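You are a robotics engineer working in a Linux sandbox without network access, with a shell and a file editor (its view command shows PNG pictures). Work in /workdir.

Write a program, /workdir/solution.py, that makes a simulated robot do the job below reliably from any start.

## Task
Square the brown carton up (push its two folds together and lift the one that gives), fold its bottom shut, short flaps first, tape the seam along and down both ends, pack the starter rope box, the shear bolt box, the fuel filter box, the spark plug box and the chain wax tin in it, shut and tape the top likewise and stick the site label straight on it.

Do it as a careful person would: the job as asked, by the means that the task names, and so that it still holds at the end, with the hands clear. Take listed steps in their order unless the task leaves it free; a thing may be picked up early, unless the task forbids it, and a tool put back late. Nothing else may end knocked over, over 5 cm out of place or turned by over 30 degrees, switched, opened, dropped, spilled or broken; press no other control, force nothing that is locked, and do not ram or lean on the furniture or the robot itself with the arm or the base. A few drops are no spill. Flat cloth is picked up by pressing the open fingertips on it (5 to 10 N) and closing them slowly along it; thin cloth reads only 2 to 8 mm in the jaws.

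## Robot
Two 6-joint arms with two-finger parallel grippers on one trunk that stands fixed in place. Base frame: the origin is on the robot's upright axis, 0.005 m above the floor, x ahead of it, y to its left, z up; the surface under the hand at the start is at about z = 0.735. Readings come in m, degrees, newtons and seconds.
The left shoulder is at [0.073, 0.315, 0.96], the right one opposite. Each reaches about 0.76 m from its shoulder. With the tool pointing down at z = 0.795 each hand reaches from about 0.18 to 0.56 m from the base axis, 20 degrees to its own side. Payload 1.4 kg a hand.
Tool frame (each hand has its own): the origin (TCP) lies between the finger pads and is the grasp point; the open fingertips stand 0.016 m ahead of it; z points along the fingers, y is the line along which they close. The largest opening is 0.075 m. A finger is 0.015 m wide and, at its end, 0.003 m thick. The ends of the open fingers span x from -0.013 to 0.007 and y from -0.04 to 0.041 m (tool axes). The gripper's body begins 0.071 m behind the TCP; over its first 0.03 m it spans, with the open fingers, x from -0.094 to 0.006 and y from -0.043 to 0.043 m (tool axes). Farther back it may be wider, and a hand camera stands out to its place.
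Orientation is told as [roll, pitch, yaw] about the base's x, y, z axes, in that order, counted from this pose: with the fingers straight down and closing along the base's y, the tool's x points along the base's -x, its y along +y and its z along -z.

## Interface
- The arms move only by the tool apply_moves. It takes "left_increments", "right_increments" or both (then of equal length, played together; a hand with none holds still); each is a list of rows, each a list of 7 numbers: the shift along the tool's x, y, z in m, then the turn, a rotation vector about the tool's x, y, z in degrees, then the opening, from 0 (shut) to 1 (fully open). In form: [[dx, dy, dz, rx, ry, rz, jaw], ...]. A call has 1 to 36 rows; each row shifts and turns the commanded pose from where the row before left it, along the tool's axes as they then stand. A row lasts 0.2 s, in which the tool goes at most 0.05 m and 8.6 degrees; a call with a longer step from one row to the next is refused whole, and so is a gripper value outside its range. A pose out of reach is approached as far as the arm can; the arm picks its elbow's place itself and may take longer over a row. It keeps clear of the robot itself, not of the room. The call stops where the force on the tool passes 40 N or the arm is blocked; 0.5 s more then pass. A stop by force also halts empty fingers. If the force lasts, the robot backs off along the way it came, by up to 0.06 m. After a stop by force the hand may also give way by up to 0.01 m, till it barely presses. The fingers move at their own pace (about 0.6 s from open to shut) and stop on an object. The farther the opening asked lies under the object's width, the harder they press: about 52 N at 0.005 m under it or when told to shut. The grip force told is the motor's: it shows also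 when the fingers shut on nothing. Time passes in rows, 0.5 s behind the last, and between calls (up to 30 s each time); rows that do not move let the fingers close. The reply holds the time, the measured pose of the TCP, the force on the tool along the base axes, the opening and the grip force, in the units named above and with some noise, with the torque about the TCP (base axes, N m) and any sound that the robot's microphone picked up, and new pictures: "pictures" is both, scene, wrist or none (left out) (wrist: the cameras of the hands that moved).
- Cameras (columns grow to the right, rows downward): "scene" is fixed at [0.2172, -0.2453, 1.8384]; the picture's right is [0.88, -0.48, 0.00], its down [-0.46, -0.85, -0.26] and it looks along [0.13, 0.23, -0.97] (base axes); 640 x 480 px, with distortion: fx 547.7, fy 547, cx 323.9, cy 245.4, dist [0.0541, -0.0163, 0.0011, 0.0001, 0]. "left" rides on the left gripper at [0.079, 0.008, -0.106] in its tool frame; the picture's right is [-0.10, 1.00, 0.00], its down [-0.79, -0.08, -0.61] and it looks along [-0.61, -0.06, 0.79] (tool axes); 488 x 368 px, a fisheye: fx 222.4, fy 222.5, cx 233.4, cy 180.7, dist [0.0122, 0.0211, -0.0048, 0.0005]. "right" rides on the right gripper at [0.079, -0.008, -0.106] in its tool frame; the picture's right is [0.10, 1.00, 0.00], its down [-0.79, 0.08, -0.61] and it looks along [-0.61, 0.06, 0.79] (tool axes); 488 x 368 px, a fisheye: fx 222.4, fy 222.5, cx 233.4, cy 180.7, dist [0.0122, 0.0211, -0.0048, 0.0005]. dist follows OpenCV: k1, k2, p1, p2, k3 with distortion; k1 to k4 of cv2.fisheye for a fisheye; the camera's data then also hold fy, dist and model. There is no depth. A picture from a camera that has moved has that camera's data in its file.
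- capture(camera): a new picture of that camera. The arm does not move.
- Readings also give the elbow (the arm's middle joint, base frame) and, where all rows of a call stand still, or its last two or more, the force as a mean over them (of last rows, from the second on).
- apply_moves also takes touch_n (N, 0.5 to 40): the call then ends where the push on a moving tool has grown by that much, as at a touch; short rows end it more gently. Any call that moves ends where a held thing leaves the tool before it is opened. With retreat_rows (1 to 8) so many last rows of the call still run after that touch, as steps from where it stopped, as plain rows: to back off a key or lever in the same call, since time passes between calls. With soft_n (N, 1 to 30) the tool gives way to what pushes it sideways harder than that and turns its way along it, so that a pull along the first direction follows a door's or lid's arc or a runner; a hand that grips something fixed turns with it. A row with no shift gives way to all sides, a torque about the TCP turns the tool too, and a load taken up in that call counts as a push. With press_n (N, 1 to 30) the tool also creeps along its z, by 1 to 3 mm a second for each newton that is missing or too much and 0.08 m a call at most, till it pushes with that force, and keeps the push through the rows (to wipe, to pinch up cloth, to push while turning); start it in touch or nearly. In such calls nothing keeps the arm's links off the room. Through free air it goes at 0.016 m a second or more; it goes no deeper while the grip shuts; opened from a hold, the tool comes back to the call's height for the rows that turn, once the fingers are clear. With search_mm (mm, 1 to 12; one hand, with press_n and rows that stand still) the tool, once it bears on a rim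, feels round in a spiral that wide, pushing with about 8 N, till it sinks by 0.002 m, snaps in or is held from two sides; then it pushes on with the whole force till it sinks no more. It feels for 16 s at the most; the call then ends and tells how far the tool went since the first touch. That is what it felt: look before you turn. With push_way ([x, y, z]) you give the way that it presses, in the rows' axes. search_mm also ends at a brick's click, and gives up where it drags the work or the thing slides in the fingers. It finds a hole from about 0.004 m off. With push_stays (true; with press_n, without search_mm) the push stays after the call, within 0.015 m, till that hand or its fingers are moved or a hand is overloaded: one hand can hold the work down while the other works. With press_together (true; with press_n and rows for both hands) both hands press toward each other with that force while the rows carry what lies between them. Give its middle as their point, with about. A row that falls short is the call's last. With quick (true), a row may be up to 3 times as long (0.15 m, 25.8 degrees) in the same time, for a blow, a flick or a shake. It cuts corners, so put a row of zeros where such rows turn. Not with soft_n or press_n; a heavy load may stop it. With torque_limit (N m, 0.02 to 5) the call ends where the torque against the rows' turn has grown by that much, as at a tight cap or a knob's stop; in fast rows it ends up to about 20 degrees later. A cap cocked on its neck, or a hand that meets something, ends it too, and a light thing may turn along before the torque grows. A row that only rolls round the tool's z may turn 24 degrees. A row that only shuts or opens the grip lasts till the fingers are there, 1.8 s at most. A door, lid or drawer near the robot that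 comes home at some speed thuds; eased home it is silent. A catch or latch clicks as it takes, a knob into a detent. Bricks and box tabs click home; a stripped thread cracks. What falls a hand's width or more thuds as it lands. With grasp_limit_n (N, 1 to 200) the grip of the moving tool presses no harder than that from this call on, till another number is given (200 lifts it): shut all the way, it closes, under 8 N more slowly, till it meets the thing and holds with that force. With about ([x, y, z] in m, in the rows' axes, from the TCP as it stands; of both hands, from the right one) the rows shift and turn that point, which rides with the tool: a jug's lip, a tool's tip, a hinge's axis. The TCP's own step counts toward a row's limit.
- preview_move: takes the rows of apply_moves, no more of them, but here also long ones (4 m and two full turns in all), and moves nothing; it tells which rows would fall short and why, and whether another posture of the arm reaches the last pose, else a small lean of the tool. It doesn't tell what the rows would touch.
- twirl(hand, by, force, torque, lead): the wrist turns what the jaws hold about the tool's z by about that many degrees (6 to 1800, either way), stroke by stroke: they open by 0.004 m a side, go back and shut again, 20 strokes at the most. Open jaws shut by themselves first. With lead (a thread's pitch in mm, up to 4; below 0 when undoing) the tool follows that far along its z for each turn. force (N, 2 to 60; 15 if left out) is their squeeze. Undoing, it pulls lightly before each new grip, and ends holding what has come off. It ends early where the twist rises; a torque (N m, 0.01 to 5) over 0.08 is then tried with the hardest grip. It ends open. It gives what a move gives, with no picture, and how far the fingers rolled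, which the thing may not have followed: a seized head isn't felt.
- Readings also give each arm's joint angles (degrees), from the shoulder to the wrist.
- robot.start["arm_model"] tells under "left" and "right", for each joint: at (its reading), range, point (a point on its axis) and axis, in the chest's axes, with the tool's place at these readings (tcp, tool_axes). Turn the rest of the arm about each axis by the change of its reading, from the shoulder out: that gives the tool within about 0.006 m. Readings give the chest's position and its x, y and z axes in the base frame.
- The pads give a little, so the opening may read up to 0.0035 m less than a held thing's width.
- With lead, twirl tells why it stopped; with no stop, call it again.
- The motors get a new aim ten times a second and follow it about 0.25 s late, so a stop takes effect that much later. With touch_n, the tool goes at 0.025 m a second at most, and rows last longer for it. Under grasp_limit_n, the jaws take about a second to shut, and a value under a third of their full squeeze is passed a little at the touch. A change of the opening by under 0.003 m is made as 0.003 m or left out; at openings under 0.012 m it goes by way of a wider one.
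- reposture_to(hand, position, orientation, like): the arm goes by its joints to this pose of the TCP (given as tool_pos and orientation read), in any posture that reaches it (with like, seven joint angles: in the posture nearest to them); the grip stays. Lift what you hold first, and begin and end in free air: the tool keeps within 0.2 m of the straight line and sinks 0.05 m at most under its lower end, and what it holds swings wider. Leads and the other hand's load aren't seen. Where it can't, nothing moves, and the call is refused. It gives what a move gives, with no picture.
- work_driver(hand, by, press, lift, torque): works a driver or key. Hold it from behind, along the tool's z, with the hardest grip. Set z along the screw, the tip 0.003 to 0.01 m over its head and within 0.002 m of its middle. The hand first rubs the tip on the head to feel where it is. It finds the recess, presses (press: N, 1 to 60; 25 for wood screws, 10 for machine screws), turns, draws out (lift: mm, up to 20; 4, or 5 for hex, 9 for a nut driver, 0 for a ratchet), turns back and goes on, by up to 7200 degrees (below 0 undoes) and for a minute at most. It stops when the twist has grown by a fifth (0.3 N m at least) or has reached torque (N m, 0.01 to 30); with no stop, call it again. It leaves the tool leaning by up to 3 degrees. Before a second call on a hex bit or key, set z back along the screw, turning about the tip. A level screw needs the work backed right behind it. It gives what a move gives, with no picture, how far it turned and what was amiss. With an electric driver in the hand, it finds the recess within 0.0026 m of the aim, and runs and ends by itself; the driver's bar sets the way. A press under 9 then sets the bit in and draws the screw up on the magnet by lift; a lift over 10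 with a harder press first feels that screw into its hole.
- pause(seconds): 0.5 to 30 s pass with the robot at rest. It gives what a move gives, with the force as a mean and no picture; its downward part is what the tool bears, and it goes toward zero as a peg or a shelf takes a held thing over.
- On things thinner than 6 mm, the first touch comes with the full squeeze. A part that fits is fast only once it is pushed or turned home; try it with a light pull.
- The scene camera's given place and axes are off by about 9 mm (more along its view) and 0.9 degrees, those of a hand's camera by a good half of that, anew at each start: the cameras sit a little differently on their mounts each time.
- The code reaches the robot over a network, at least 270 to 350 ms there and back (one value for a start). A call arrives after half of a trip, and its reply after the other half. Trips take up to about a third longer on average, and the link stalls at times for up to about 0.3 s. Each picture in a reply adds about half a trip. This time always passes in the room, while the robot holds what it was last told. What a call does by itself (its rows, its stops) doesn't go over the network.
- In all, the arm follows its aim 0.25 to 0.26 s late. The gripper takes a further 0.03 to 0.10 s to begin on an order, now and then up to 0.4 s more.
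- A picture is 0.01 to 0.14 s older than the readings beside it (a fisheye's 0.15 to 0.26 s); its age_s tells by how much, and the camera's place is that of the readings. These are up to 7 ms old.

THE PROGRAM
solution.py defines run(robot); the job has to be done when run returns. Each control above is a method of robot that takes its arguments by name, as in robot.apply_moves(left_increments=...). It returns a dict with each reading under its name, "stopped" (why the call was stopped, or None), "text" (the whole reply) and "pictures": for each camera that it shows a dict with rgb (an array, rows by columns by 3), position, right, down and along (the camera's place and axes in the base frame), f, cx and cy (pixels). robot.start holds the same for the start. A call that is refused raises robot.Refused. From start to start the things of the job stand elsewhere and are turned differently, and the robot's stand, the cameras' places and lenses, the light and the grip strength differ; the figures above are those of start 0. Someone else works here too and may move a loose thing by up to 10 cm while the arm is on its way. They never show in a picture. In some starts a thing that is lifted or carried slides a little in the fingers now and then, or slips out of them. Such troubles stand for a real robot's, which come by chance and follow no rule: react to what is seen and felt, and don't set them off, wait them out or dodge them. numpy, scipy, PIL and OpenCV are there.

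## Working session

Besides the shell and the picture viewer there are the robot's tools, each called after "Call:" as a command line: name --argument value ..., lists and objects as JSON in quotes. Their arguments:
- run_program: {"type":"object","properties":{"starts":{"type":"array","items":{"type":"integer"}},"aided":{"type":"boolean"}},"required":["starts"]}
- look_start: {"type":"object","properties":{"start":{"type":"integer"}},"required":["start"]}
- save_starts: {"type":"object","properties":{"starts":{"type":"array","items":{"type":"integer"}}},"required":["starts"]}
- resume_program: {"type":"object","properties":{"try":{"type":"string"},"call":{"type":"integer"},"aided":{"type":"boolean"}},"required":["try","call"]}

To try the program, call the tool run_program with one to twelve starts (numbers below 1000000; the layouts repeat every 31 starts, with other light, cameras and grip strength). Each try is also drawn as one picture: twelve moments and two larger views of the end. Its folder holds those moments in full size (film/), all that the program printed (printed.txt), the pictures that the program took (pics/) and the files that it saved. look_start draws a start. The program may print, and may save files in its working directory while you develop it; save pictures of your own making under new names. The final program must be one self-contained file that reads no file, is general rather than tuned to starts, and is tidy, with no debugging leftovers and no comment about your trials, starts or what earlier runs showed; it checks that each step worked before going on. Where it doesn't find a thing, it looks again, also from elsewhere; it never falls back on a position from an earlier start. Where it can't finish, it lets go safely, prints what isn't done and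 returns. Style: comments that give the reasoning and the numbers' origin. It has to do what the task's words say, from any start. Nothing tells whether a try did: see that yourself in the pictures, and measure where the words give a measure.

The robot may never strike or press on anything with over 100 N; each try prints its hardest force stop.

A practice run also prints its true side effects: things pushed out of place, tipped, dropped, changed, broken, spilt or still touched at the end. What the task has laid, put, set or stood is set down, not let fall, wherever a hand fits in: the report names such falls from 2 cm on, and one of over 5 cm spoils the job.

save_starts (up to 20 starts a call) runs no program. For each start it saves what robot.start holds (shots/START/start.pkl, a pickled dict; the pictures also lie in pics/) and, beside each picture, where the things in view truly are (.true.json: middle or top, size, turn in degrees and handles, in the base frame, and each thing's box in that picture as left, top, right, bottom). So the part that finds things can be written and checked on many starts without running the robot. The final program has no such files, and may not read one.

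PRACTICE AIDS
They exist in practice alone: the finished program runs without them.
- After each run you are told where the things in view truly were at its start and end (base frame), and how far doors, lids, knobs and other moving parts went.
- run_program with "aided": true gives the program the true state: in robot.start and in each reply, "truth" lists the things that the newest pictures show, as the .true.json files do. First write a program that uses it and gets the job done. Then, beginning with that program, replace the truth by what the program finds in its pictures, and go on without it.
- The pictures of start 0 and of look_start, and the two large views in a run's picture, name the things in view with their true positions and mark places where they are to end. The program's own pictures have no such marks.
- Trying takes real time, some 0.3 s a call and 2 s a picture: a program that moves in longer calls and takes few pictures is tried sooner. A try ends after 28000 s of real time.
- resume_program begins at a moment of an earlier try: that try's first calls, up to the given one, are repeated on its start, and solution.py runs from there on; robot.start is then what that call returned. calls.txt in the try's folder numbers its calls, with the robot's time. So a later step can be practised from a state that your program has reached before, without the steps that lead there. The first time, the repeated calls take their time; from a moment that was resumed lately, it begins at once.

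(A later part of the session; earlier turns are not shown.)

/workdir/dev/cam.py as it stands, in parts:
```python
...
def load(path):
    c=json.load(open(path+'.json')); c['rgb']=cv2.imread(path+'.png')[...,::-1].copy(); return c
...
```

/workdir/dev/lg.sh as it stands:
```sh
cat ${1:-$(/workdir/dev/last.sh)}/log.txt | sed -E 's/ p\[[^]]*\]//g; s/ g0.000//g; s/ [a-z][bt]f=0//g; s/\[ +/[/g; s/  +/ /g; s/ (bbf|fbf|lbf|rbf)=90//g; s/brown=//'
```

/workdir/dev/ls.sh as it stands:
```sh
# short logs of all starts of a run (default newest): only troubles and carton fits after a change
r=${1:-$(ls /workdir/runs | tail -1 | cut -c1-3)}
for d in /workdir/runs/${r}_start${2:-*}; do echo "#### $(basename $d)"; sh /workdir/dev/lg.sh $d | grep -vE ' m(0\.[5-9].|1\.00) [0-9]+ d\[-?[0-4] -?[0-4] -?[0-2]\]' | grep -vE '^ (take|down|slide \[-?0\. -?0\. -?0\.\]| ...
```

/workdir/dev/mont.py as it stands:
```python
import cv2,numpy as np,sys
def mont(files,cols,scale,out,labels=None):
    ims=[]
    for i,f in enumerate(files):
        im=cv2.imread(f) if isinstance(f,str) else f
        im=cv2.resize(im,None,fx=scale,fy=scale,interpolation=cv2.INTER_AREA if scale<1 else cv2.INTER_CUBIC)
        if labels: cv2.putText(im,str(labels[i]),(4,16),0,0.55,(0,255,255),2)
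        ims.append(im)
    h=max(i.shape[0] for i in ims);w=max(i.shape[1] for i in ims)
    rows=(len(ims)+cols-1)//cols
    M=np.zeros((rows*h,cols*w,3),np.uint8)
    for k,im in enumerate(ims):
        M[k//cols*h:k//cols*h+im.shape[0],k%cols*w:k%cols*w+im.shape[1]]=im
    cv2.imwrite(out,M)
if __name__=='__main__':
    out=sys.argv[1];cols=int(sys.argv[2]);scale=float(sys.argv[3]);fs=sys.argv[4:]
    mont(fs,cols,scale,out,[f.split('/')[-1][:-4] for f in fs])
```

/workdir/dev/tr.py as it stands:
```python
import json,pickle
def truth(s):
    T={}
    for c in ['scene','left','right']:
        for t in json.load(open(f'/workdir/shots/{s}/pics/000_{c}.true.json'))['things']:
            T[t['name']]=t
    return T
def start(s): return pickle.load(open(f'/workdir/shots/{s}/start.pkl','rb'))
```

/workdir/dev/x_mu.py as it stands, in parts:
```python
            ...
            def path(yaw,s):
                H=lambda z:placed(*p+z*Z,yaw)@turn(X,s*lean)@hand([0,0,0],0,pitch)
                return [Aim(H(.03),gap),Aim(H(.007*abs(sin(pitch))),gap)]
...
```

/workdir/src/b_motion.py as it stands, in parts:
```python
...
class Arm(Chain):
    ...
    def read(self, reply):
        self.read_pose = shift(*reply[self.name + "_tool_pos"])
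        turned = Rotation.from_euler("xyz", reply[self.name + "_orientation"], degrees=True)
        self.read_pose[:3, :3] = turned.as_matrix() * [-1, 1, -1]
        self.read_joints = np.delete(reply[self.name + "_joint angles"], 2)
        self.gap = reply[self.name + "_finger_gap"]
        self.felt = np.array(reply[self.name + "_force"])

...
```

Call:
run_program --starts '[20,29,4,7]' --aided true

```text
start 20: the program ran to its end; ended at 578 s after 153 calls; force stops 0; side effects: none; picture: runs/106_start20/film.png
truly, at the start (base frame, m): brown carton middle [0.407, -0.016, 0.738], turned -91.0 degrees; starter rope box middle [0.445, 0.27, 0.748], turned 92.0 degrees; brown carton inside top [0.363, -0.015, 0.815], turned -91.0 degrees; shear bolt box middle [0.314, 0.344, 0.751], turned -160.0 degrees; fuel filter box middle [0.381, 0.162, 0.755], turned -12.0 degrees; spark plug box middle [0.392, 0.389, 0.749], turned 100.0 degrees; chain wax tin middle [0.289, -0.526, 0.754], turned -5.0 degrees; site label middle [0.517, 0.196, 0.811], turned -91.0 degrees; brown carton back bottom flap middle [0.315, -0.164, 0.747], turned to 0.0 degrees (shut 90.0, open 0.0); brown carton front bottom flap middle [0.319, -0.014, 0.738], turned to 0.0 degrees (shut 90.0, open 0.0); brown carton back wall middle [0.404, -0.166, 0.747], turned to 178.0 degrees (shut 90.0, open 0.0); brown carton left bottom flap middle [0.323, 0.021, 0.744], turned to 0.0 degrees (shut 90.0, open 0.0); brown carton left wall middle [0.408, 0.019, 0.744], turned to 2.0 degrees (shut 90.0, open 0.0); brown carton back top flap middle [0.493, -0.168, 0.747], turned to 0.0 degrees (shut 90.0, open 0.0); brown carton front top flap middle [0.496, -0.018,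 0.738], turned to 0.0 degrees (shut 90.0, open 0.0); brown carton left top flap middle [0.493, 0.017, 0.744], turned to 0.0 degrees (shut 90.0, open 0.0)
truly, at the end (base frame, m): brown carton middle [0.441, -0.029, 0.863], turned -166.0 degrees; starter rope box middle [0.445, 0.27, 0.748], turned 92.0 degrees; brown carton inside top [0.46, -0.103, 0.907], turned -166.0 degrees; shear bolt box middle [0.314, 0.344, 0.751], turned -160.0 degrees; fuel filter box middle [0.52, 0.369, 0.755], turned 9.0 degrees; spark plug box middle [0.392, 0.389, 0.749], turned 100.0 degrees; chain wax tin middle [0.289, -0.526, 0.754], turned -5.0 degrees; site label middle [0.517, 0.196, 0.811], turned -91.0 degrees; brown carton right bottom flap middle [0.389, -0.12, 0.905], turned to 96.5 degrees (shut 90.0, open 0.0); brown carton right wall middle [0.353, -0.13, 0.863], turned to 91.3 degrees (shut 90.0, open 0.0); brown carton back bottom flap middle [0.472, -0.14, 0.913], turned to 90.5 degrees (shut 90.0, open 0.0); brown carton front bottom flap middle [0.45, -0.066, 0.913], turned to 90.6 degrees (shut 90.0, open 0.0); brown carton back wall middle [0.481, -0.177, 0.863], turned to 88.7 degrees (shut 90.0, open 0.0); brown carton right top flap middle [0.353, -0.13, 0.778], turned to -0.0 degrees (shut 90.0, open 0.0); brown carton left bottom flap middle [0.533, -0.086, 0.906], turned to 94.4 degrees (shut 90.0, open 0.0); brown carton front top flap middle [0.441, -0.029, 0.774], turned to 0.8 degrees (shut 90.0, open 0.0)
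truly, parts that move: brown carton back bottom flap turns from 90 (shut) to 0 (open) degrees: 0 at the start, -6.1 to 90.5 on the way, 90.5 at the end; brown carton front bottom flap turns from 90 (shut) to 0 (open) degrees: 0 at the start, -1.5 to 90.7 on the way, 90.6 at the end; brown carton back wall turns from 90 (shut) to 0 (open) degrees: 178 at the start, 45 to 178 on the way, 88.7 at the end; brown carton left bottom flap turns from 90 (shut) to 0 (open) degrees: 0 at the start, 0 to 159.7 on the way, 94.4 at the end; brown carton left wall turns from 90 (shut) to 0 (open) degrees: 2 at the start, 2 to 135 on the way, 91.3 at the end; brown carton back top flap turns from 90 (shut) to 0 (open) degrees: 0 at the start, 0 to 3.2 on the way, 1.1 at the end; brown carton front top flap turns from 90 (shut) to 0 (open) degrees: 0 at the start, -1.4 to 3 on the way, 0.8 at the end; brown carton left top flap turns from 90 (shut) to 0 (open) degrees: 0 at the start, 0 to 0 on the way, 0 at the end
Once more, since the carton did not tip over.
Once more, since the carton did not tip over.
Once more, since the carton did not tip over.
FAIL the carton did not tip over

start 29: the program ran to its end; ended at 577 s after 163 calls; force stops 0; side effects: sp carton front bottom is still touched; sp gun is still touched; picture: runs/106_start29/film.png
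truly, at the start (base frame, m): brown carton middle [0.372, -0.087, 0.75], turned -88.0 degrees; starter rope box middle [0.488, 0.338, 0.76], turned -155.0 degrees; brown carton inside top [0.327, -0.088, 0.826], turned -88.0 degrees; shear bolt box middle [0.358, 0.243, 0.763], turned -155.0 degrees; fuel filter box middle [0.391, 0.119, 0.767], turned -26.0 degrees; spark plug box middle [0.298, 0.126, 0.761], turned -99.0 degrees; chain wax tin middle [0.219, -0.616, 0.765], turned -48.0 degrees; site label middle [0.538, 0.153, 0.823], turned -97.0 degrees; brown carton front bottom flap middle [0.283, -0.089, 0.75], turned to 0.0 degrees (shut 90.0, open 0.0); brown carton left bottom flap middle [0.286, -0.054, 0.756], turned to 0.0 degrees (shut 90.0, open 0.0); brown carton back bottom flap middle [0.288, -0.239, 0.759], turned to 0.0 degrees (shut 90.0, open 0.0); brown carton left wall middle [0.371, -0.052, 0.756], turned to 2.0 degrees (shut 90.0, open 0.0); brown carton back wall middle [0.376, -0.236, 0.759], turned to 178.0 degrees (shut 90.0, open 0.0); brown carton front top flap middle [0.461, -0.084, 0.75], turned to 0.0 degrees (shut 90.0, open 0.0); brown carton left top flap middle [0.456, -0.049, 0.756], turned to 0.0 degrees (shut 90.0, open 0.0); brown carton back top flap middle [0.465, -0.234, 0.759], turned to 0.0 degrees (shut 90.0, open 0.0)
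truly, at the end (base frame, m): brown carton middle [0.424, 0.024, 0.874], turned -167.0 degrees; starter rope box middle [0.488, 0.338, 0.76], turned -155.0 degrees; brown carton inside top [0.442, -0.051, 0.919], turned -167.0 degrees; shear bolt box middle [0.358, 0.243, 0.763], turned -155.0 degrees; fuel filter box middle [0.345, 0.346, 0.767], turned 45.0 degrees; spark plug box middle [0.298, 0.126, 0.761], turned -99.0 degrees; chain wax tin middle [0.219, -0.616, 0.765], turned -48.0 degrees; site label middle [0.538, 0.153, 0.823], turned -97.0 degrees; brown carton right bottom flap middle [0.37, -0.068, 0.914], turned to 101.1 degrees (shut 90.0, open 0.0); brown carton front bottom flap middle [0.433, -0.014, 0.924], turned to 90.9 degrees (shut 90.0, open 0.0); red tape gun middle [0.486, -0.024, 1.148], turned 13.0 degrees; brown carton right wall middle [0.333, -0.077, 0.874], turned to 90.4 degrees (shut 90.0, open 0.0); brown carton back bottom flap middle [0.451, -0.089, 0.924], turned to 90.7 degrees (shut 90.0, open 0.0); brown carton back wall middle [0.46, -0.126, 0.874], turned to 89.6 degrees (shut 90.0, open 0.0); brown carton left bottom flap middle [0.514, -0.035, 0.915], turned to 98.9 degrees (shut 90.0, open 0.0); brown carton right top flap middle [0.333, -0.076, 0.789], turned to -0.0 degrees (shut 90.0, open 0.0)
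truly, parts that move: brown carton front bottom flap turns from 90 (shut) to 0 (open) degrees: 0 at the start, -1.5 to 91 on the way, 90.9 at the end; brown carton left bottom flap turns from 90 (shut) to 0 (open) degrees: 0 at the start, 0 to 164.8 on the way, 98.9 at the end; brown carton back bottom flap turns from 90 (shut) to 0 (open) degrees: 0 at the start, -7.7 to 90.8 on the way, 90.7 at the end; brown carton left wall turns from 90 (shut) to 0 (open) degrees: 2 at the start, 2 to 135 on the way, 90.4 at the end; brown carton back wall turns from 90 (shut) to 0 (open) degrees: 178 at the start, 45 to 178 on the way, 89.6 at the end; brown carton front top flap turns from 90 (shut) to 0 (open) degrees: 0 at the start, -1.5 to 1.7 on the way, -0.3 at the end; brown carton left top flap turns from 90 (shut) to 0 (open) degrees: 0 at the start, 0 to 0 on the way, 0 at the end; brown carton back top flap turns from 90 (shut) to 0 (open) degrees: 0 at the start, 0 to 1 on the way, 0.6 at the end
Once more, since a part of the seam is bare.
Once more, since the tape has not run from end to end in one piece.
Once more, since a move ended early (out of reach).
FAIL a move ended early (out of reach)

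start 4: the program ran to its end; ended at 599 s after 178 calls; force stops 0; side effects: sp gun is still touched; picture: runs/106_start4/film.png
truly, at the start (base frame, m): brown carton middle [0.389, -0.015, 0.744], turned -109.0 degrees; starter rope box middle [0.534, 0.338, 0.754], turned 88.0 degrees; brown carton inside top [0.347, -0.001, 0.821], turned -109.0 degrees; shear bolt box middle [0.333, 0.441, 0.757], turned 163.0 degrees; fuel filter box middle [0.401, 0.171, 0.761], turned 179.0 degrees; spark plug box middle [0.4, 0.297, 0.755], turned 26.0 degrees; chain wax tin middle [0.383, -0.511, 0.76], turned -23.0 degrees; site label middle [0.534, 0.197, 0.817], turned -83.0 degrees; label feeder middle [0.56, 0.2, 0.78], turned -83.0 degrees; red tape gun middle [0.451, -0.324, 0.771], turned -2.0 degrees; brown carton left bottom flap middle [0.319, 0.045, 0.75], turned to 0.0 degrees (shut 90.0, open 0.0); brown carton left wall middle [0.4, 0.018, 0.75], turned to 2.0 degrees (shut 90.0, open 0.0); brown carton front bottom flap middle [0.305, 0.013, 0.744], turned to 0.0 degrees (shut 90.0, open 0.0); brown carton right wall middle [0.33, -0.191, 0.746], turned to 2.0 degrees (shut 90.0, open 0.0); brown carton right top flap middle [0.41, -0.218, 0.746], turned to -0.0 degrees (shut 90.0, open 0.0); brown carton right bottom flap middle [0.249, -0.164, 0.746], turned to -0.0 degrees (shut 90.0, open 0.0)
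truly, at the end (base frame, m): brown carton middle [0.446, -0.048, 0.869], turned 180.0 degrees; starter rope box middle [0.534, 0.338, 0.754], turned 88.0 degrees; brown carton inside top [0.445, -0.125, 0.913], turned 180.0 degrees; shear bolt box middle [0.333, 0.441, 0.757], turned 163.0 degrees; fuel filter box middle [0.401, 0.171, 0.761], turned 179.0 degrees; spark plug box middle [0.4, 0.297, 0.755], turned 26.0 degrees; chain wax tin middle [0.383, -0.511, 0.76], turned -23.0 degrees; site label middle [0.534, 0.197, 0.817], turned -83.0 degrees; red tape gun middle [0.256, -0.117, 1.099], turned -2.0 degrees; brown carton front bottom flap middle [0.445, -0.087, 0.919], turned to 90.7 degrees (shut 90.0, open 0.0); brown carton right bottom flap middle [0.372, -0.125, 0.911], turned to 97.2 degrees (shut 90.0, open 0.0); brown carton back bottom flap middle [0.446, -0.164, 0.919], turned to 90.6 degrees (shut 90.0, open 0.0); brown carton left bottom flap middle [0.519, -0.126, 0.911], turned to 96.2 degrees (shut 90.0, open 0.0); brown carton right wall middle [0.334, -0.125, 0.869], turned to 90.2 degrees (shut 90.0, open 0.0); brown carton back wall middle [0.446, -0.202, 0.869], turned to 89.8 degrees (shut 90.0, open 0.0); brown carton front top flap middle [0.446, -0.049, 0.78], turned to 0.2 degrees (shut 90.0, open 0.0)
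truly, parts that move: brown carton left bottom flap turns from 90 (shut) to 0 (open) degrees: 0 at the start, -0.1 to 159.6 on the way, 96.2 at the end; brown carton left wall turns from 90 (shut) to 0 (open) degrees: 2 at the start, 2 to 135 on the way, 90.2 at the end; brown carton front bottom flap turns from 90 (shut) to 0 (open) degrees: 0 at the start, -1.5 to 90.8 on the way, 90.7 at the end; brown carton right wall turns from 90 (shut) to 0 (open) degrees: 2 at the start, 2 to 135 on the way, 90.2 at the end; brown carton right top flap turns from 90 (shut) to 0 (open) degrees: -0 at the start, -0 to -0 on the way, -0 at the end; brown carton right bottom flap turns from 90 (shut) to 0 (open) degrees: -0 at the start, -0 to 161.8 on the way, 97.2 at the end; brown carton back top flap turns from 90 (shut) to 0 (open) degrees: 0 at the start, -0.2 to 1 on the way, 0.4 at the end; brown carton back wall turns from 90 (shut) to 0 (open) degrees: 178 at the start, 45 to 178 on the way, 89.8 at the end
Once more, since a part of the seam is bare.
Once more, since a part of the seam is bare.
Once more, since a part of the seam is bare.
FAIL a part of the seam is bare

start 7: the program ran to its end; ended at 606 s after 183 calls; force stops 0; side effects: sp gun is still touched; picture: runs/106_start7/film.png
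truly, at the start (base frame, m): brown carton middle [0.478, -0.014, 0.733], turned -99.0 degrees; starter rope box middle [0.599, 0.325, 0.743], turned -32.0 degrees; brown carton inside top [0.433, -0.007, 0.81], turned -99.0 degrees; shear bolt box middle [0.437, 0.295, 0.746], turned -82.0 degrees; fuel filter box middle [0.459, 0.157, 0.75], turned 83.0 degrees; spark plug box middle [0.372, 0.16, 0.744], turned -161.0 degrees; chain wax tin middle [0.293, -0.494, 0.749], turned 180.0 degrees; site label middle [0.616, 0.181, 0.806], turned -99.0 degrees; brown carton back bottom flap middle [0.366, -0.148, 0.742], turned to 0.0 degrees (shut 90.0, open 0.0); brown carton front bottom flap middle [0.39, 0.0, 0.733], turned to 0.0 degrees (shut 90.0, open 0.0); brown carton left bottom flap middle [0.399, 0.034, 0.74], turned to 0.0 degrees (shut 90.0, open 0.0); brown carton back wall middle [0.453, -0.162, 0.742], turned to 178.0 degrees (shut 90.0, open 0.0); brown carton left wall middle [0.483, 0.021, 0.74], turned to 2.0 degrees (shut 90.0, open 0.0); brown carton back top flap middle [0.541, -0.176, 0.742], turned to 0.0 degrees (shut 90.0, open 0.0); brown carton front top flap middle [0.565, -0.028, 0.733], turned to 0.0 degrees (shut 90.0, open 0.0); brown carton left top flap middle [0.567, 0.007, 0.74], turned to 0.0 degrees (shut 90.0, open 0.0)
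truly, at the end (base frame, m): brown carton middle [0.479, -0.035, 0.858], turned -167.0 degrees; starter rope box middle [0.599, 0.325, 0.743], turned -32.0 degrees; brown carton inside top [0.497, -0.11, 0.902], turned -167.0 degrees; shear bolt box middle [0.437, 0.295, 0.746], turned -82.0 degrees; fuel filter box middle [0.488, 0.385, 0.75], turned 157.0 degrees; spark plug box middle [0.409, 0.445, 0.744], turned -122.0 degrees; chain wax tin middle [0.293, -0.494, 0.749], turned 180.0 degrees; site label middle [0.616, 0.181, 0.806], turned -99.0 degrees; brown carton front bottom flap middle [0.488, -0.073, 0.908], turned to 90.7 degrees (shut 90.0, open 0.0); red tape gun middle [0.277, -0.139, 1.082], turned -1.0 degrees; brown carton left bottom flap middle [0.57, -0.094, 0.9], turned to 96.9 degrees (shut 90.0, open 0.0); brown carton back bottom flap middle [0.508, -0.147, 0.908], turned to 90.6 degrees (shut 90.0, open 0.0); brown carton right bottom flap middle [0.426, -0.126, 0.899], turned to 97.6 degrees (shut 90.0, open 0.0); brown carton left wall middle [0.607, -0.085, 0.858], turned to 91.0 degrees (shut 90.0, open 0.0); brown carton right wall middle [0.389, -0.135, 0.858], turned to 91.0 degrees (shut 90.0, open 0.0); brown carton back wall middle [0.516, -0.185, 0.858], turned to 89.0 degrees (shut 90.0, open 0.0)
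truly, parts that move: brown carton back bottom flap turns from 90 (shut) to 0 (open) degrees: 0 at the start, -6.5 to 90.7 on the way, 90.6 at the end; brown carton front bottom flap turns from 90 (shut) to 0 (open) degrees: 0 at the start, -1.5 to 90.7 on the way, 90.7 at the end; brown carton left bottom flap turns from 90 (shut) to 0 (open) degrees: 0 at the start, 0 to 162.2 on the way, 96.9 at the end; brown carton back wall turns from 90 (shut) to 0 (open) degrees: 178 at the start, 45 to 178 on the way, 89 at the end; brown carton left wall turns from 90 (shut) to 0 (open) degrees: 2 at the start, 2 to 135 on the way, 91 at the end; brown carton back top flap turns from 90 (shut) to 0 (open) degrees: 0 at the start, 0 to 1.1 on the way, 0.7 at the end; brown carton front top flap turns from 90 (shut) to 0 (open) degrees: 0 at the start, -1.1 to 2.8 on the way, 1.5 at the end; brown carton left top flap turns from 90 (shut) to 0 (open) degrees: 0 at the start, 0 to 0 on the way, 0 at the end
Once more, since a part of the seam is bare.
Once more, since a part of the seam is bare.
Once more, since a part of the seam is bare.
FAIL the tape gun is held up
```

```bash
cd /workdir; sh dev/ls.sh
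```

```text
#### 106_start20
== 0 #0
== 1 #18
 slide [0. -0.025 -0. ]
 park fuel filter
 fit #31 [0.382 -0.09 ] [-91 1 0 0 3 2] m0.93 1457 d[7 1 1]
gave True 17 |l e[-1 1 -3] 0d F[1 7 10] g0 |r e[-15 43 3] 11d F[1 -7 4] g70
 fit #43 [0.387 -0.102] [-95 84 0 0 3 1] m0.89 898 d[5 4 -4] lw=87
== 2 #43
 tip [0.38 -0.1 ] -96 ['right']
 became 0.8191 0.614
 fit #51 [0.382 -0.093] [-96 83 0 0 2 1] m0.82 1265 d[2 7 0] lw=82
== 3 #51
 folded |l e[-1 2 -7] 1d F[1 0 4] g35 |r e[-2 0 -3] 1d F[1 0 2] g50 lbf=96 lw=87
 stands -0.90855676
 folded |l e[-3 2 -2] 1d F[0 0 1] g75 |r e[3 -2 2] 1d F[0 -1 9] g34 lbf=56 lw=87 rbf=86
 stands -0.7395766
 folded |l e[-2 10 -1] 2d F[-3 0 1] g0 |r e[-4 -6 -2] 2d F[-1 1 -1] g0 lbf=159 lw=87 rbf=158
== 4 #72
 spot [0.46 -0.125] 0 0.01486 
 folded |l e[-1 1 -2] 0d F[2 -2 12] g35 |r e[0 1 -1] 0d F[1 1 0] g49 ftf=3 lbf=95 lw=87 rbf=94
 fit #86 [0.457 -0.12 ] [-181 88 54 94 3 117] m0.83 1266 d[3 5 -1] fbf=52 lbf=95 rbf=94
 stands -0.9285075
 folded |l e[-2 1 -1] 0d F[0 0 1] g75 |r e[0 -1 -2] 1d F[2 0 11] g34 fbf=52 lbf=95 lw=87 rbf=94
 stands -0.19809262
== 5 #93
 gauge #102 tape gun [3.177 1.187 3.49 ] 0.6348 308.6 [0.936 1.427 0.516]
 shut (12, 48, 8) |l e[-3 -1 -1] 1d F[-1 0 19] g34 lbf=95 rbf=95
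 start 1 False |r e[3 3 0] 0d F[3 0 -6] g21
 far_wall 1 False |r e[-2 2 -4] 1d F[6 -1 -2] g21
 onto_top 1 False |r e[-1 2 -2] 1d F[-2 1 0] g21
 first_part 1 False |r e[14 -2 2] 2d F[6 -1 6] g21
 along 5 False |r e[2 1 1] 1d F[3 0 6] g21
 round_edge 2 False |r e[-6 4 -6] 2d F[-3 0 -4] g21
 near_wall 1 False |r e[3 3 7] 1d F[-3 -2 -1] g21
 cut 1 True |r e[0 3 0] 1d F[0 0 -6] g21
 seam [29 28 28 30 31 32 33 33 34 34 34] 11
== 6 #116
 fit #120 tape gun [0.423 -0.381] [7] m0.84 561 d[6 0 1] 
== 7 #120
 tip [0.42 -0.1 ] 0 ['left', 'right']
 fit #122 [0.457 -0.122] [183 90 82 90 96 90] m0.82 921 d[0 -1 4] lbf=95 lw=91
 became 0.3757 0.8738
 fit #126 [0.457 -0.088] [-182 91 82 90 96 90] m0.86 1199 d[0 34 -5] lbf=94 rbf=97
 FAILED #126 the did not tip over
 tip [0.42 -0.1 ] 0 ['left', 'right']
 became 0.486 0.8813
 fit #134 [0.461 -0.097] [184 91 82 90 96 90] m0.87 1238 d[4 -9 8] lbf=94 rbf=97
 FAILED #134 the did not tip over
 tip [0.44 -0.075] 6 ['left', 'right']
 became 0.4932 0.8489
 FAILED #142 the did not tip over
 tip [0.44 -0.075] 6 ['left', 'right']
 became 0.4949 0.8863
 fit #150 [0.456 -0.102] [-166 91 82 90 96 90] m0.89 1242 d[-11 1 9] lbf=94 rbf=96
 FAILED #150 the did not tip over
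tip_over:1925 <- turn_over:2418 <- persist:1442 <- run:2539
#### 106_start29
== 0 #0
== 1 #18
 park fuel filter
gave True 14 |l e[-4 1 -1] 1d F[-2 8 12] g0 |r e[-20 26 -4] 7d F[-1 -6 3] g49
 fit #38 [0.37 -0.172] [-86 85 2 0 1 2] m0.85 893 d[1 8 2] lw=87
== 2 #38
 tip [0.34 -0.15] -90 ['right']
 became 0.789 0.5977
== 3 #46
 fit #48 [0.342 -0.141] [-90 83 1 0 1 -4] m0.58 1290 d[0 5 0] lw=83
 folded |l e[-3 6 -13] 2d F[1 0 5] g35 |r e[-1 -1 1] 0d F[0 1 1] g50 lbf=104 lw=87
 stands -0.88019997
 folded |l e[-2 3 -4] 1d F[0 1 1] g74 |r e[-1 -1 -3] 0d F[-1 0 5] g35 lbf=60 lw=87 rbf=92
 stands -0.28931516
 folded |l e[-4 11 -3] 2d F[-3 0 0] g0 |r e[-5 -6 -3] 2d F[-2 2 0] g0 lbf=164 lw=87 rbf=157
== 4 #67
 spot [0.42 -0.05] 12 0.01419 
 folded |l e[0 1 0] 0d F[2 -1 13] g35 |r e[-2 -1 -4] 1d F[0 0 1] g49 lbf=98 lw=87 rbf=93
 stands -0.6994944
 folded |l e[-2 1 -3] 0d F[0 -1 1] g74 |r e[-1 -1 -2] 1d F[-1 -1 12] g35 fbf=52 lbf=98 lw=87 rbf=93
 stands -0.3534235
== 5 #88
 gauge #97 tape gun [3.08 -0.87 5.308] 0.5005 239.5 [1.948 2.006 0.862]
 shut (12, 48, 8) |l e[-1 0 2] 1d F[1 -1 21] g34 lbf=98 rbf=98
 start 1 False |r e[2 3 -1] 1d F[2 2 -6] g21
 far_wall 1 False |r e[-2 -1 -4] 1d F[6 1 0] g21
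 onto_top 1 False |r e[1 3 0] 0d F[3 0 6] g21
 first_part 1 False |r e[10 -1 1] 2d F[4 -1 8] g21
 along 4 False |r e[2 -1 -1] 1d F[2 0 7] g21
 round_edge 2 False |r e[-5 0 -3] 1d F[-5 0 -2] g21
 near_wall 1 False |r e[2 3 12] 2d F[-5 -2 0] g21
 cut 0 True |r e[1 2 1] 1d F[0 1 -8] g21
 seam [2 8 20 27 30 31 32 34 35 35 36] 11
 FAILED #111 a part of the seam is bare
 gauge #117 tape gun [-2.888 0.649 0.314] 0.5993 332.2 [1.22 1.401 0.648]
 shut (12, 48, 8) |l e[-8 6 2] 1d F[-2 0 22] g35 lbf=98 rbf=100
 start 1 False |r e[12 3 1] 2d F[6 1 -4] g21
 far_wall 2 False |r e[-2 -1 -5] 1d F[6 1 -1] g21
 onto_top 0 False |r e[-1 2 -2] 1d F[0 0 0] g21
 first_part 1 False |r e[8 -1 2] 1d F[5 1 8] g21
 along 4 False |r e[1 -1 -2] 0d F[2 -1 8] g21
 round_edge 1 False |r e[-4 2 -1] 1d F[-4 1 -4] g21
 near_wall 0 False |r e[3 4 11] 2d F[-5 0 -2] g21
 cut 0 True |r e[-1 1 -1] 0d F[0 1 -6] g21
 fit #131 [0.426 -0.046] [-168 88 84 87 81 90] m0.92 542 d[5 -1 -1] lbf=98 lw=90 rbf=100
 FAILED #131 the tape has not run from end to end in one piece
 gauge #137 tape gun [-1.035 -0.708 0.315] 0.4984 397.2 [0.947 1.315 0.573]
 shut (15, 48, 11) |l e[-9 7 1] 2d F[-3 1 24] g35 lbf=98 rbf=100
 start 0 False |r e[9 4 2] 2d F[4 2 -4] g21
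 far_wall 0 False |r e[-2 0 -6] 1d F[6 1 0] g21
 onto_top 0 False |r e[2 3 -1] 0d F[4 1 7] g21
 first_part 0 False |r e[11 1 2] 2d F[4 1 7] g21
 !! #143 {'left hand out of reach, approached as far as the arm can': 'row 5 (row 5: the arm would meet the other arm; short by 0.016 m and 3.0 degrees)'} |l e[-7 2 6] 1d F[-2 1 10] g35 |r e[11 1 2] 2d F[3 0 7] g21
 FAILED #144 reposture_to was refused: it found no way there; nothing moved
 FAILED #144 a move ended early (out of reach)
 gauge #151 tape gun [-0.966 -0.972 1.438] 0.5707 399.1 [1.078 1.78 0.712]
 shut (15, 48, 11) |l e[-5 4 -5] 1d F[-5 1 29] g34 lbf=98 rbf=100
 start 0 False |r e[10 2 0] 1d F[3 2 -6] g21
 far_wall 0 False |r e[-1 1 -6] 1d F[5 2 -1] g21
 onto_top 0 False |r e[-1 2 -2] 1d F[3 0 5] g21
 first_part 0 False |r e[10 0 2] 2d F[4 0 7] g21
 !! #157 {'left hand out of reach, approached as far as the arm can': 'row 8 (row 8: the arm would meet the other arm; short by 0.014 m and 3.0 degrees)'} |l e[-3 -3 7] 1d F[-5 4 9] g34 |r e[10 1 2] 2d F[4 0 7] g21
 FAILED #158 reposture_to was refused: it found no way there; nothing moved
 FAILED #158 a move ended early (out of reach)
 !! #160 {'left hand out of reach, approached as far as the arm can': 'row 1 (row 1: the arm would meet the other arm; short by 0.013 m and 0.0 degrees)'} |l e[1 2 1] 1d F[-3 3 7] g30 |r e[9 1 2] 2d F[3 0 6] g21
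 FAILED #161 a move ended early (out of reach)
move:339 <- _mv:2504 <- tape_seam:2213 <- persist:1442 <- run:2539
#### 106_start4
== 0 #0
== 1 #18
 slide [0.08 0.05 8. ]
 park tape gun
 fit #27 tape gun [0.672 -0.304] [0] m0.75 480 d[5 -1 1] 
 fit #31 [0.39 -0.174] [-99 2 0 0 0 0] m0.99 893 d[9 4 2]
gave True 14 |l e[0 1 -1] 0d F[3 8 10] g0 |r e[-15 19 -7] 5d F[-2 -10 4] g49
 fit #42 [0.373 -0.185] [-103 85 0 0 0 0] m0.89 700 d[-14 5 -4] lw=87
== 2 #42
 tip [0.32 -0.125] -102 ['right']
 became 0.8736 0.5235
 fit #50 [0.321 -0.117] [-101 85 0 1 0 0] m0.87 1256 d[1 8 1] lw=85
== 3 #50
 folded |l e[-1 2 -8] 1d F[0 -1 3] g35 |r e[-2 0 -2] 1d F[0 1 1] g50 lbf=99 lw=87
 stands -0.9566857
 folded |l e[-3 2 -2] 1d F[0 0 1] g75 |r e[3 -2 1] 1d F[0 -1 11] g35 lbf=57 lw=87 rbf=89
 stands -0.55690134
 folded |l e[-1 9 -3] 2d F[-3 -1 0] g0 |r e[-6 -6 -3] 2d F[-1 0 1] g0 lbf=159 lw=87 rbf=161
== 4 #71
 spot [0.42 -0.125] 0 0.01487 
 fit #78 [0.412 -0.126] [180 88 -3 97 0 96] m0.75 1523 d[-6 -1 0] lbf=95 lw=87 rbf=96
 folded |l e[4 0 0] 1d F[3 -3 12] g35 |r e[-2 2 -2] 1d F[0 0 1] g49 lbf=95 lw=87 rbf=96
 stands -0.8783961
 folded |l e[-1 0 0] 1d F[0 0 2] g75 |r e[0 -2 0] 1d F[0 -2 12] g35 fbf=52 lbf=95 lw=87 rbf=96
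 stands -0.40830404
== 5 #92
 gauge #101 tape gun [-0.604 -0.949 8.207] 0.8361 400.6 [1.181 1.697 0.676]
 shut (12, 43, 8) |l e[-5 -4 1] 1d F[-1 2 19] g35 lbf=95 rbf=96
 start 1 False |r e[6 3 0] 1d F[8 0 -3] g21
 far_wall 1 False |r e[-3 3 -3] 1d F[3 0 -3] g21
 onto_top 1 False |r e[-1 5 0] 1d F[0 0 4] g21
 first_part 1 False |r e[12 -3 1] 2d F[3 0 7] g21
 along 4 False |r e[1 -1 -1] 1d F[3 -1 5] g21
 round_edge 1 False |r e[-5 5 0] 1d F[-5 1 -5] g21
 near_wall 1 False |r e[3 7 12] 3d F[-4 0 -1] g21
 cut 0 True |r e[-2 3 0] 0d F[1 0 -7] g21
 fit #115 [0.42 -0.126] [178 90 86 90 91 90] m0.88 635 d[6 -5 0] lbf=96 lw=90 rbf=97
 seam [-1 6 16 24 29 31 31 32 33 33 34] 11
 FAILED #115 a part of the seam is bare
 fit #120 [0.415 -0.124] [179 95 84 90 97 90] m0.97 653 d[-5 3 0] lbf=96 lw=90 rbf=97
 gauge #121 tape gun [-1.384 2.967 -0.644] 0.8914 356 [0.911 1.889 0.662]
 shut (12, 43, 8) |l e[-12 4 1] 3d F[-2 1 22] g35 lbf=96 rbf=97
 start 1 False |r e[17 1 4] 3d F[8 -1 -2] g21
 far_wall 1 False |r e[-2 3 -3] 1d F[4 0 -2] g21
 onto_top 1 False |r e[-1 5 -1] 1d F[2 -1 3] g21
 first_part 1 False |r e[14 -1 2] 2d F[5 0 7] g21
 along 4 False |r e[3 -3 -1] 1d F[2 0 6] g21
 round_edge 1 False |r e[-3 4 1] 1d F[-5 2 -4] g21
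 near_wall 1 False |r e[3 5 11] 2d F[-4 0 0] g21
 cut 1 True |r e[-1 2 0] 0d F[1 -1 -6] g21
 fit #135 [0.428 -0.127] [178 91 86 90 95 90] m0.92 660 d[13 -3 0] lbf=96 lw=90 rbf=97
 seam [-7 0 7 17 25 30 31 32 32 34 34] 11
 FAILED #135 a part of the seam is bare
 gauge #141 tape gun [-0.643 -0.243 0.595] 0.8947 383.4 [0.941 1.704 0.604]
 shut (12, 43, 8) |l e[-13 5 1] 3d F[0 1 21] g35 lbf=96 rbf=97
 start 1 False |r e[16 0 4] 3d F[9 -1 -2] g21
 far_wall 1 False |r e[-1 2 -3] 1d F[7 0 -2] g21
 onto_top 1 False |r e[-1 3 0] 1d F[2 -2 4] g21
 first_part 1 False |r e[14 -3 2] 2d F[2 -1 7] g21
 along 4 False |r e[3 -2 -1] 1d F[3 -1 7] g21
 round_edge 1 False |r e[-3 3 1] 1d F[-4 1 -4] g21
 near_wall 1 False |r e[2 3 7] 1d F[-5 0 -1] g21
 cut 0 True |r e[-3 2 2] 0d F[0 -1 -6] g21
 fit #155 [0.434 -0.127] [179 90 86 90 92 90] m0.88 666 d[9 -1 0] lbf=96 lw=90 rbf=97
 seam [-3 3 12 21 27 31 32 32 33 34 34] 11
 FAILED #155 a part of the seam is bare
 gauge #161 tape gun [-0.67 0.894 0.499] 0.8969 418.9 [0.974 1.612 0.564]
 shut (12, 43, 8) |l e[-12 3 1] 2d F[-2 1 21] g35 lbf=96 rbf=97
 start 1 False |r e[16 1 4] 3d F[9 0 -2] g21
 far_wall 1 False |r e[-3 2 -4] 1d F[6 0 0] g21
 onto_top 1 False |r e[-1 4 -1] 1d F[3 0 5] g21
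 first_part 1 False |r e[14 -1 1] 2d F[2 -1 7] g21
 along 4 False |r e[3 -3 0] 1d F[3 -2 6] g21
 round_edge 1 False |r e[-2 1 0] 1d F[-4 0 -4] g21
 near_wall 1 False |r e[1 1 7] 1d F[-4 0 -1] g21
 cut 0 True |r e[-3 1 0] 0d F[0 -1 -7] g21
 fit #175 [0.439 -0.125] [179 90 86 90 92 90] m0.88 657 d[9 1 -1] lbf=96 lw=90 rbf=97
 seam [-6 0 10 20 26 29 30 31 32 33 33] 11
 FAILED #175 a part of the seam is bare
tape_seam:2224 <- persist:1442 <- run:2539
#### 106_start7
== 0 #0
== 1 #18
 slide [0. -0.025 -0. ]
 park fuel filter
 fit #31 [0.443 -0.088] [-98 2 0 -1 4 2] m0.92 1389 d[8 -2 1]
 park spark plug
gave True 14 |l e[1 -3 -3] 1d F[4 4 8] g0 |r e[-6 10 -4] 2d F[-2 -9 2] g70
== 2 #51
 tip [0.42 -0.1 ] -102 ['right']
 became 0.8998 0.8715
 fit #59 [0.425 -0.092] [-102 84 0 1 1 1] m0.90 1192 d[5 8 0] lw=84
== 3 #59
 folded |l e[-4 2 -13] 2d F[1 0 3] g35 |r e[-4 -2 -4] 1d F[-1 0 0] g50 lbf=104 lw=87
 fit #66 [0.423 -0.087] [-102 86 0 0 2 63] m0.94 1210 d[-6 5 -1] lbf=60 lw=87
 stands -0.9497818
 folded |l e[-2 -1 -2] 0d F[-1 0 0] g74 |r e[5 -3 3] 1d F[-1 0 8] g34 lbf=60 lw=87 rbf=86
 stands -0.42694655
 folded |l e[-4 10 -3] 2d F[-4 1 0] g0 |r e[-7 -10 -3] 2d F[-1 2 0] g0 lbf=162 lw=88 rbf=162
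== 4 #80
 spot [0.44 -0.125] 0 0.015 
 fit #87 [0.443 -0.124] [-179 88 -2 92 1 96] m0.68 1343 d[5 2 0] lbf=96 lw=87 rbf=97
 folded |l e[2 -2 0] 1d F[-2 1 10] g35 |r e[-2 -1 0] 1d F[-2 0 0] g49 lbf=96 lw=87 rbf=97
 stands -0.9327818
 folded |l e[-3 0 -3] 1d F[-2 0 0] g74 |r e[-2 -2 -1] 1d F[0 -1 13] g35 fbf=52 lbf=96 lw=87 rbf=97
 stands 0.0900043
== 5 #101
 gauge #110 tape gun [2.541 -1.256 -0.075] 0.6812 136.9 [2.046 2.553 1.717]
 shut (12, 43, 8) |l e[-5 -8 1] 2d F[0 -1 18] g36 lbf=96 rbf=97
 start 1 False |r e[2 1 0] 1d F[9 0 -2] g21
 far_wall 1 False |r e[-3 -1 -2] 1d F[-2 1 -5] g21
 onto_top 1 False |r e[-3 -1 0] 1d F[0 0 4] g21
 first_part 1 False |r e[10 -6 2] 2d F[1 -1 5] g21
 along 4 False |r e[3 -7 -1] 1d F[3 0 7] g21
 round_edge 1 False |r e[-6 -3 -3] 2d F[-3 0 -4] g21
 near_wall 1 False |r e[4 0 13] 2d F[-5 0 0] g21
 cut 1 True |r e[-5 0 1] 1d F[-1 1 -6] g21
 fit #124 [0.445 -0.132] [180 91 87 90 92 87] m0.72 752 d[1 -7 0] lbf=97 lw=91 rbf=97
 seam [-25 -23 -17 -8 1 14 24 31 34 35 36] 11
 FAILED #124 a part of the seam is bare
 gauge #130 tape gun [4.901 5.218 5.261] 0.4051 228.7 [1.917 2.512 1.712]
 shut (12, 43, 8) |l e[-12 0 0] 2d F[-2 0 22] g35 lbf=97 rbf=97
 start 1 False |r e[12 -1 6] 3d F[4 1 -5] g21
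 far_wall 1 False |r e[-2 -2 -1] 0d F[-1 1 -6] g21
 onto_top 1 False |r e[-2 1 1] 1d F[4 0 4] g21
 first_part 1 False |r e[11 -7 2] 2d F[5 0 6] g21
 along 4 False |r e[1 -5 -2] 1d F[2 0 7] g21
 round_edge 2 False |r e[-4 0 1] 1d F[-4 1 -5] g21
 near_wall 1 False |r e[2 1 11] 2d F[-6 0 -1] g21
 cut 1 True |r e[-4 0 2] 1d F[0 1 -7] g21
 fit #144 [0.448 -0.134] [180 90 91 90 85 86] m0.74 721 d[4 -5 1] lbf=97 lw=91 rbf=97
 seam [-30 -29 -24 -13 -2 11 23 30 33 35 35] 11
 FAILED #144 a part of the seam is bare
 gauge #150 tape gun [-0.194 -0.653 0.822] 0.6309 167.6 [1.984 2.76 1.743]
 shut (12, 43, 8) |l e[-12 0 0] 2d F[-2 2 21] g35 lbf=97 rbf=97
 start 1 False |r e[12 -2 5] 3d F[5 0 -3] g21
 far_wall 1 False |r e[-2 -1 0] 0d F[8 -1 -1] g21
 onto_top 1 False |r e[-2 2 1] 1d F[3 1 5] g21
 first_part 1 False |r e[10 -6 1] 2d F[4 -1 6] g21
 along 4 False |r e[0 -7 -1] 1d F[3 -1 6] g21
 round_edge 1 False |r e[-4 0 0] 1d F[-5 0 -5] g21
 near_wall 1 False |r e[2 1 11] 1d F[-4 -3 -1] g21
 cut 0 True |r e[-4 0 2] 1d F[0 2 -6] g21
 fit #164 [0.454 -0.137] [-178 89 89 90 84 89] m0.70 651 d[6 -5 1] lbf=96 lw=91 rbf=97
 seam [-27 -26 -20 -10 -1 12 23 30 33 34 35] 11
 FAILED #164 a part of the seam is bare
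 gauge #170 tape gun [-2.696 2.464 1.401] 0.792 166.4 [1.589 2.234 1.504]
 shut (12, 48, 8) |l e[-13 2 1] 2d F[-3 3 21] g35 lbf=96 rbf=97
 start 1 False |r e[14 -1 7] 3d F[3 0 -5] g21
 far_wall 1 False |r e[-3 -1 -1] 1d F[8 -1 -1] g21
 onto_top 1 False |r e[-7 0 -1] 1d F[3 0 4] g21
 first_part 1 False |r e[8 -6 1] 2d F[4 0 7] g21
 along 5 False |r e[-2 -4 -1] 1d F[2 0 6] g21
 round_edge 1 False |r e[-1 3 8] 1d F[-5 -2 -3] g21
 near_wall 0 False |r e[17 6 36] 6d F[-6 -2 1] g21
 FAILED #180 the tape gun is held up
roll:2202 <- tape_seam:2216 <- persist:1442 <- run:2539
```

```bash
cd /workdir; cat > dev/pv.py <<'E'
# pv.py size RUN_START:n[lrs],n.. ... : chosen pictures of several runs -> v/a.png
import sys;exec(open('/workdir/dev/env.py').read())
S=int(sys.argv[1]);ims=[];lab=[]
for a in sys.argv[2:]:
    run,ns=a.split(':');d=glob.glob('/workdir/runs/%03d_start%s'%tuple(map(int,run.split('_'))))[0]
    for n in ns.split(','):
        c=n.lstrip('0123456789') or 'lrs'
        for f in sorted(glob.glob(d+'/views/%03d_[%s]*.pkl'%(int(n.rstrip('lrs')),c))):
            im=pickle.load(open(f,'rb'))['rgb'][...,::-1];ims.append(cv2.resize(np.ascontiguousarray(im if 'scene' in f else im[::-1,::-1]),(S,S*3//4),interpolation=cv2.INTER_AREA));lab.append(run.split('_')[1]+':'+os.path.basename(f)[:5])
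mont(ims,min(len(ims),1560//S),1,'/workdir/v/a.png',lab)
E
python3 dev/pv.py 390 106_20:116 106_29:111 106_4:115 106_7:124
```

```text
(no output)
```

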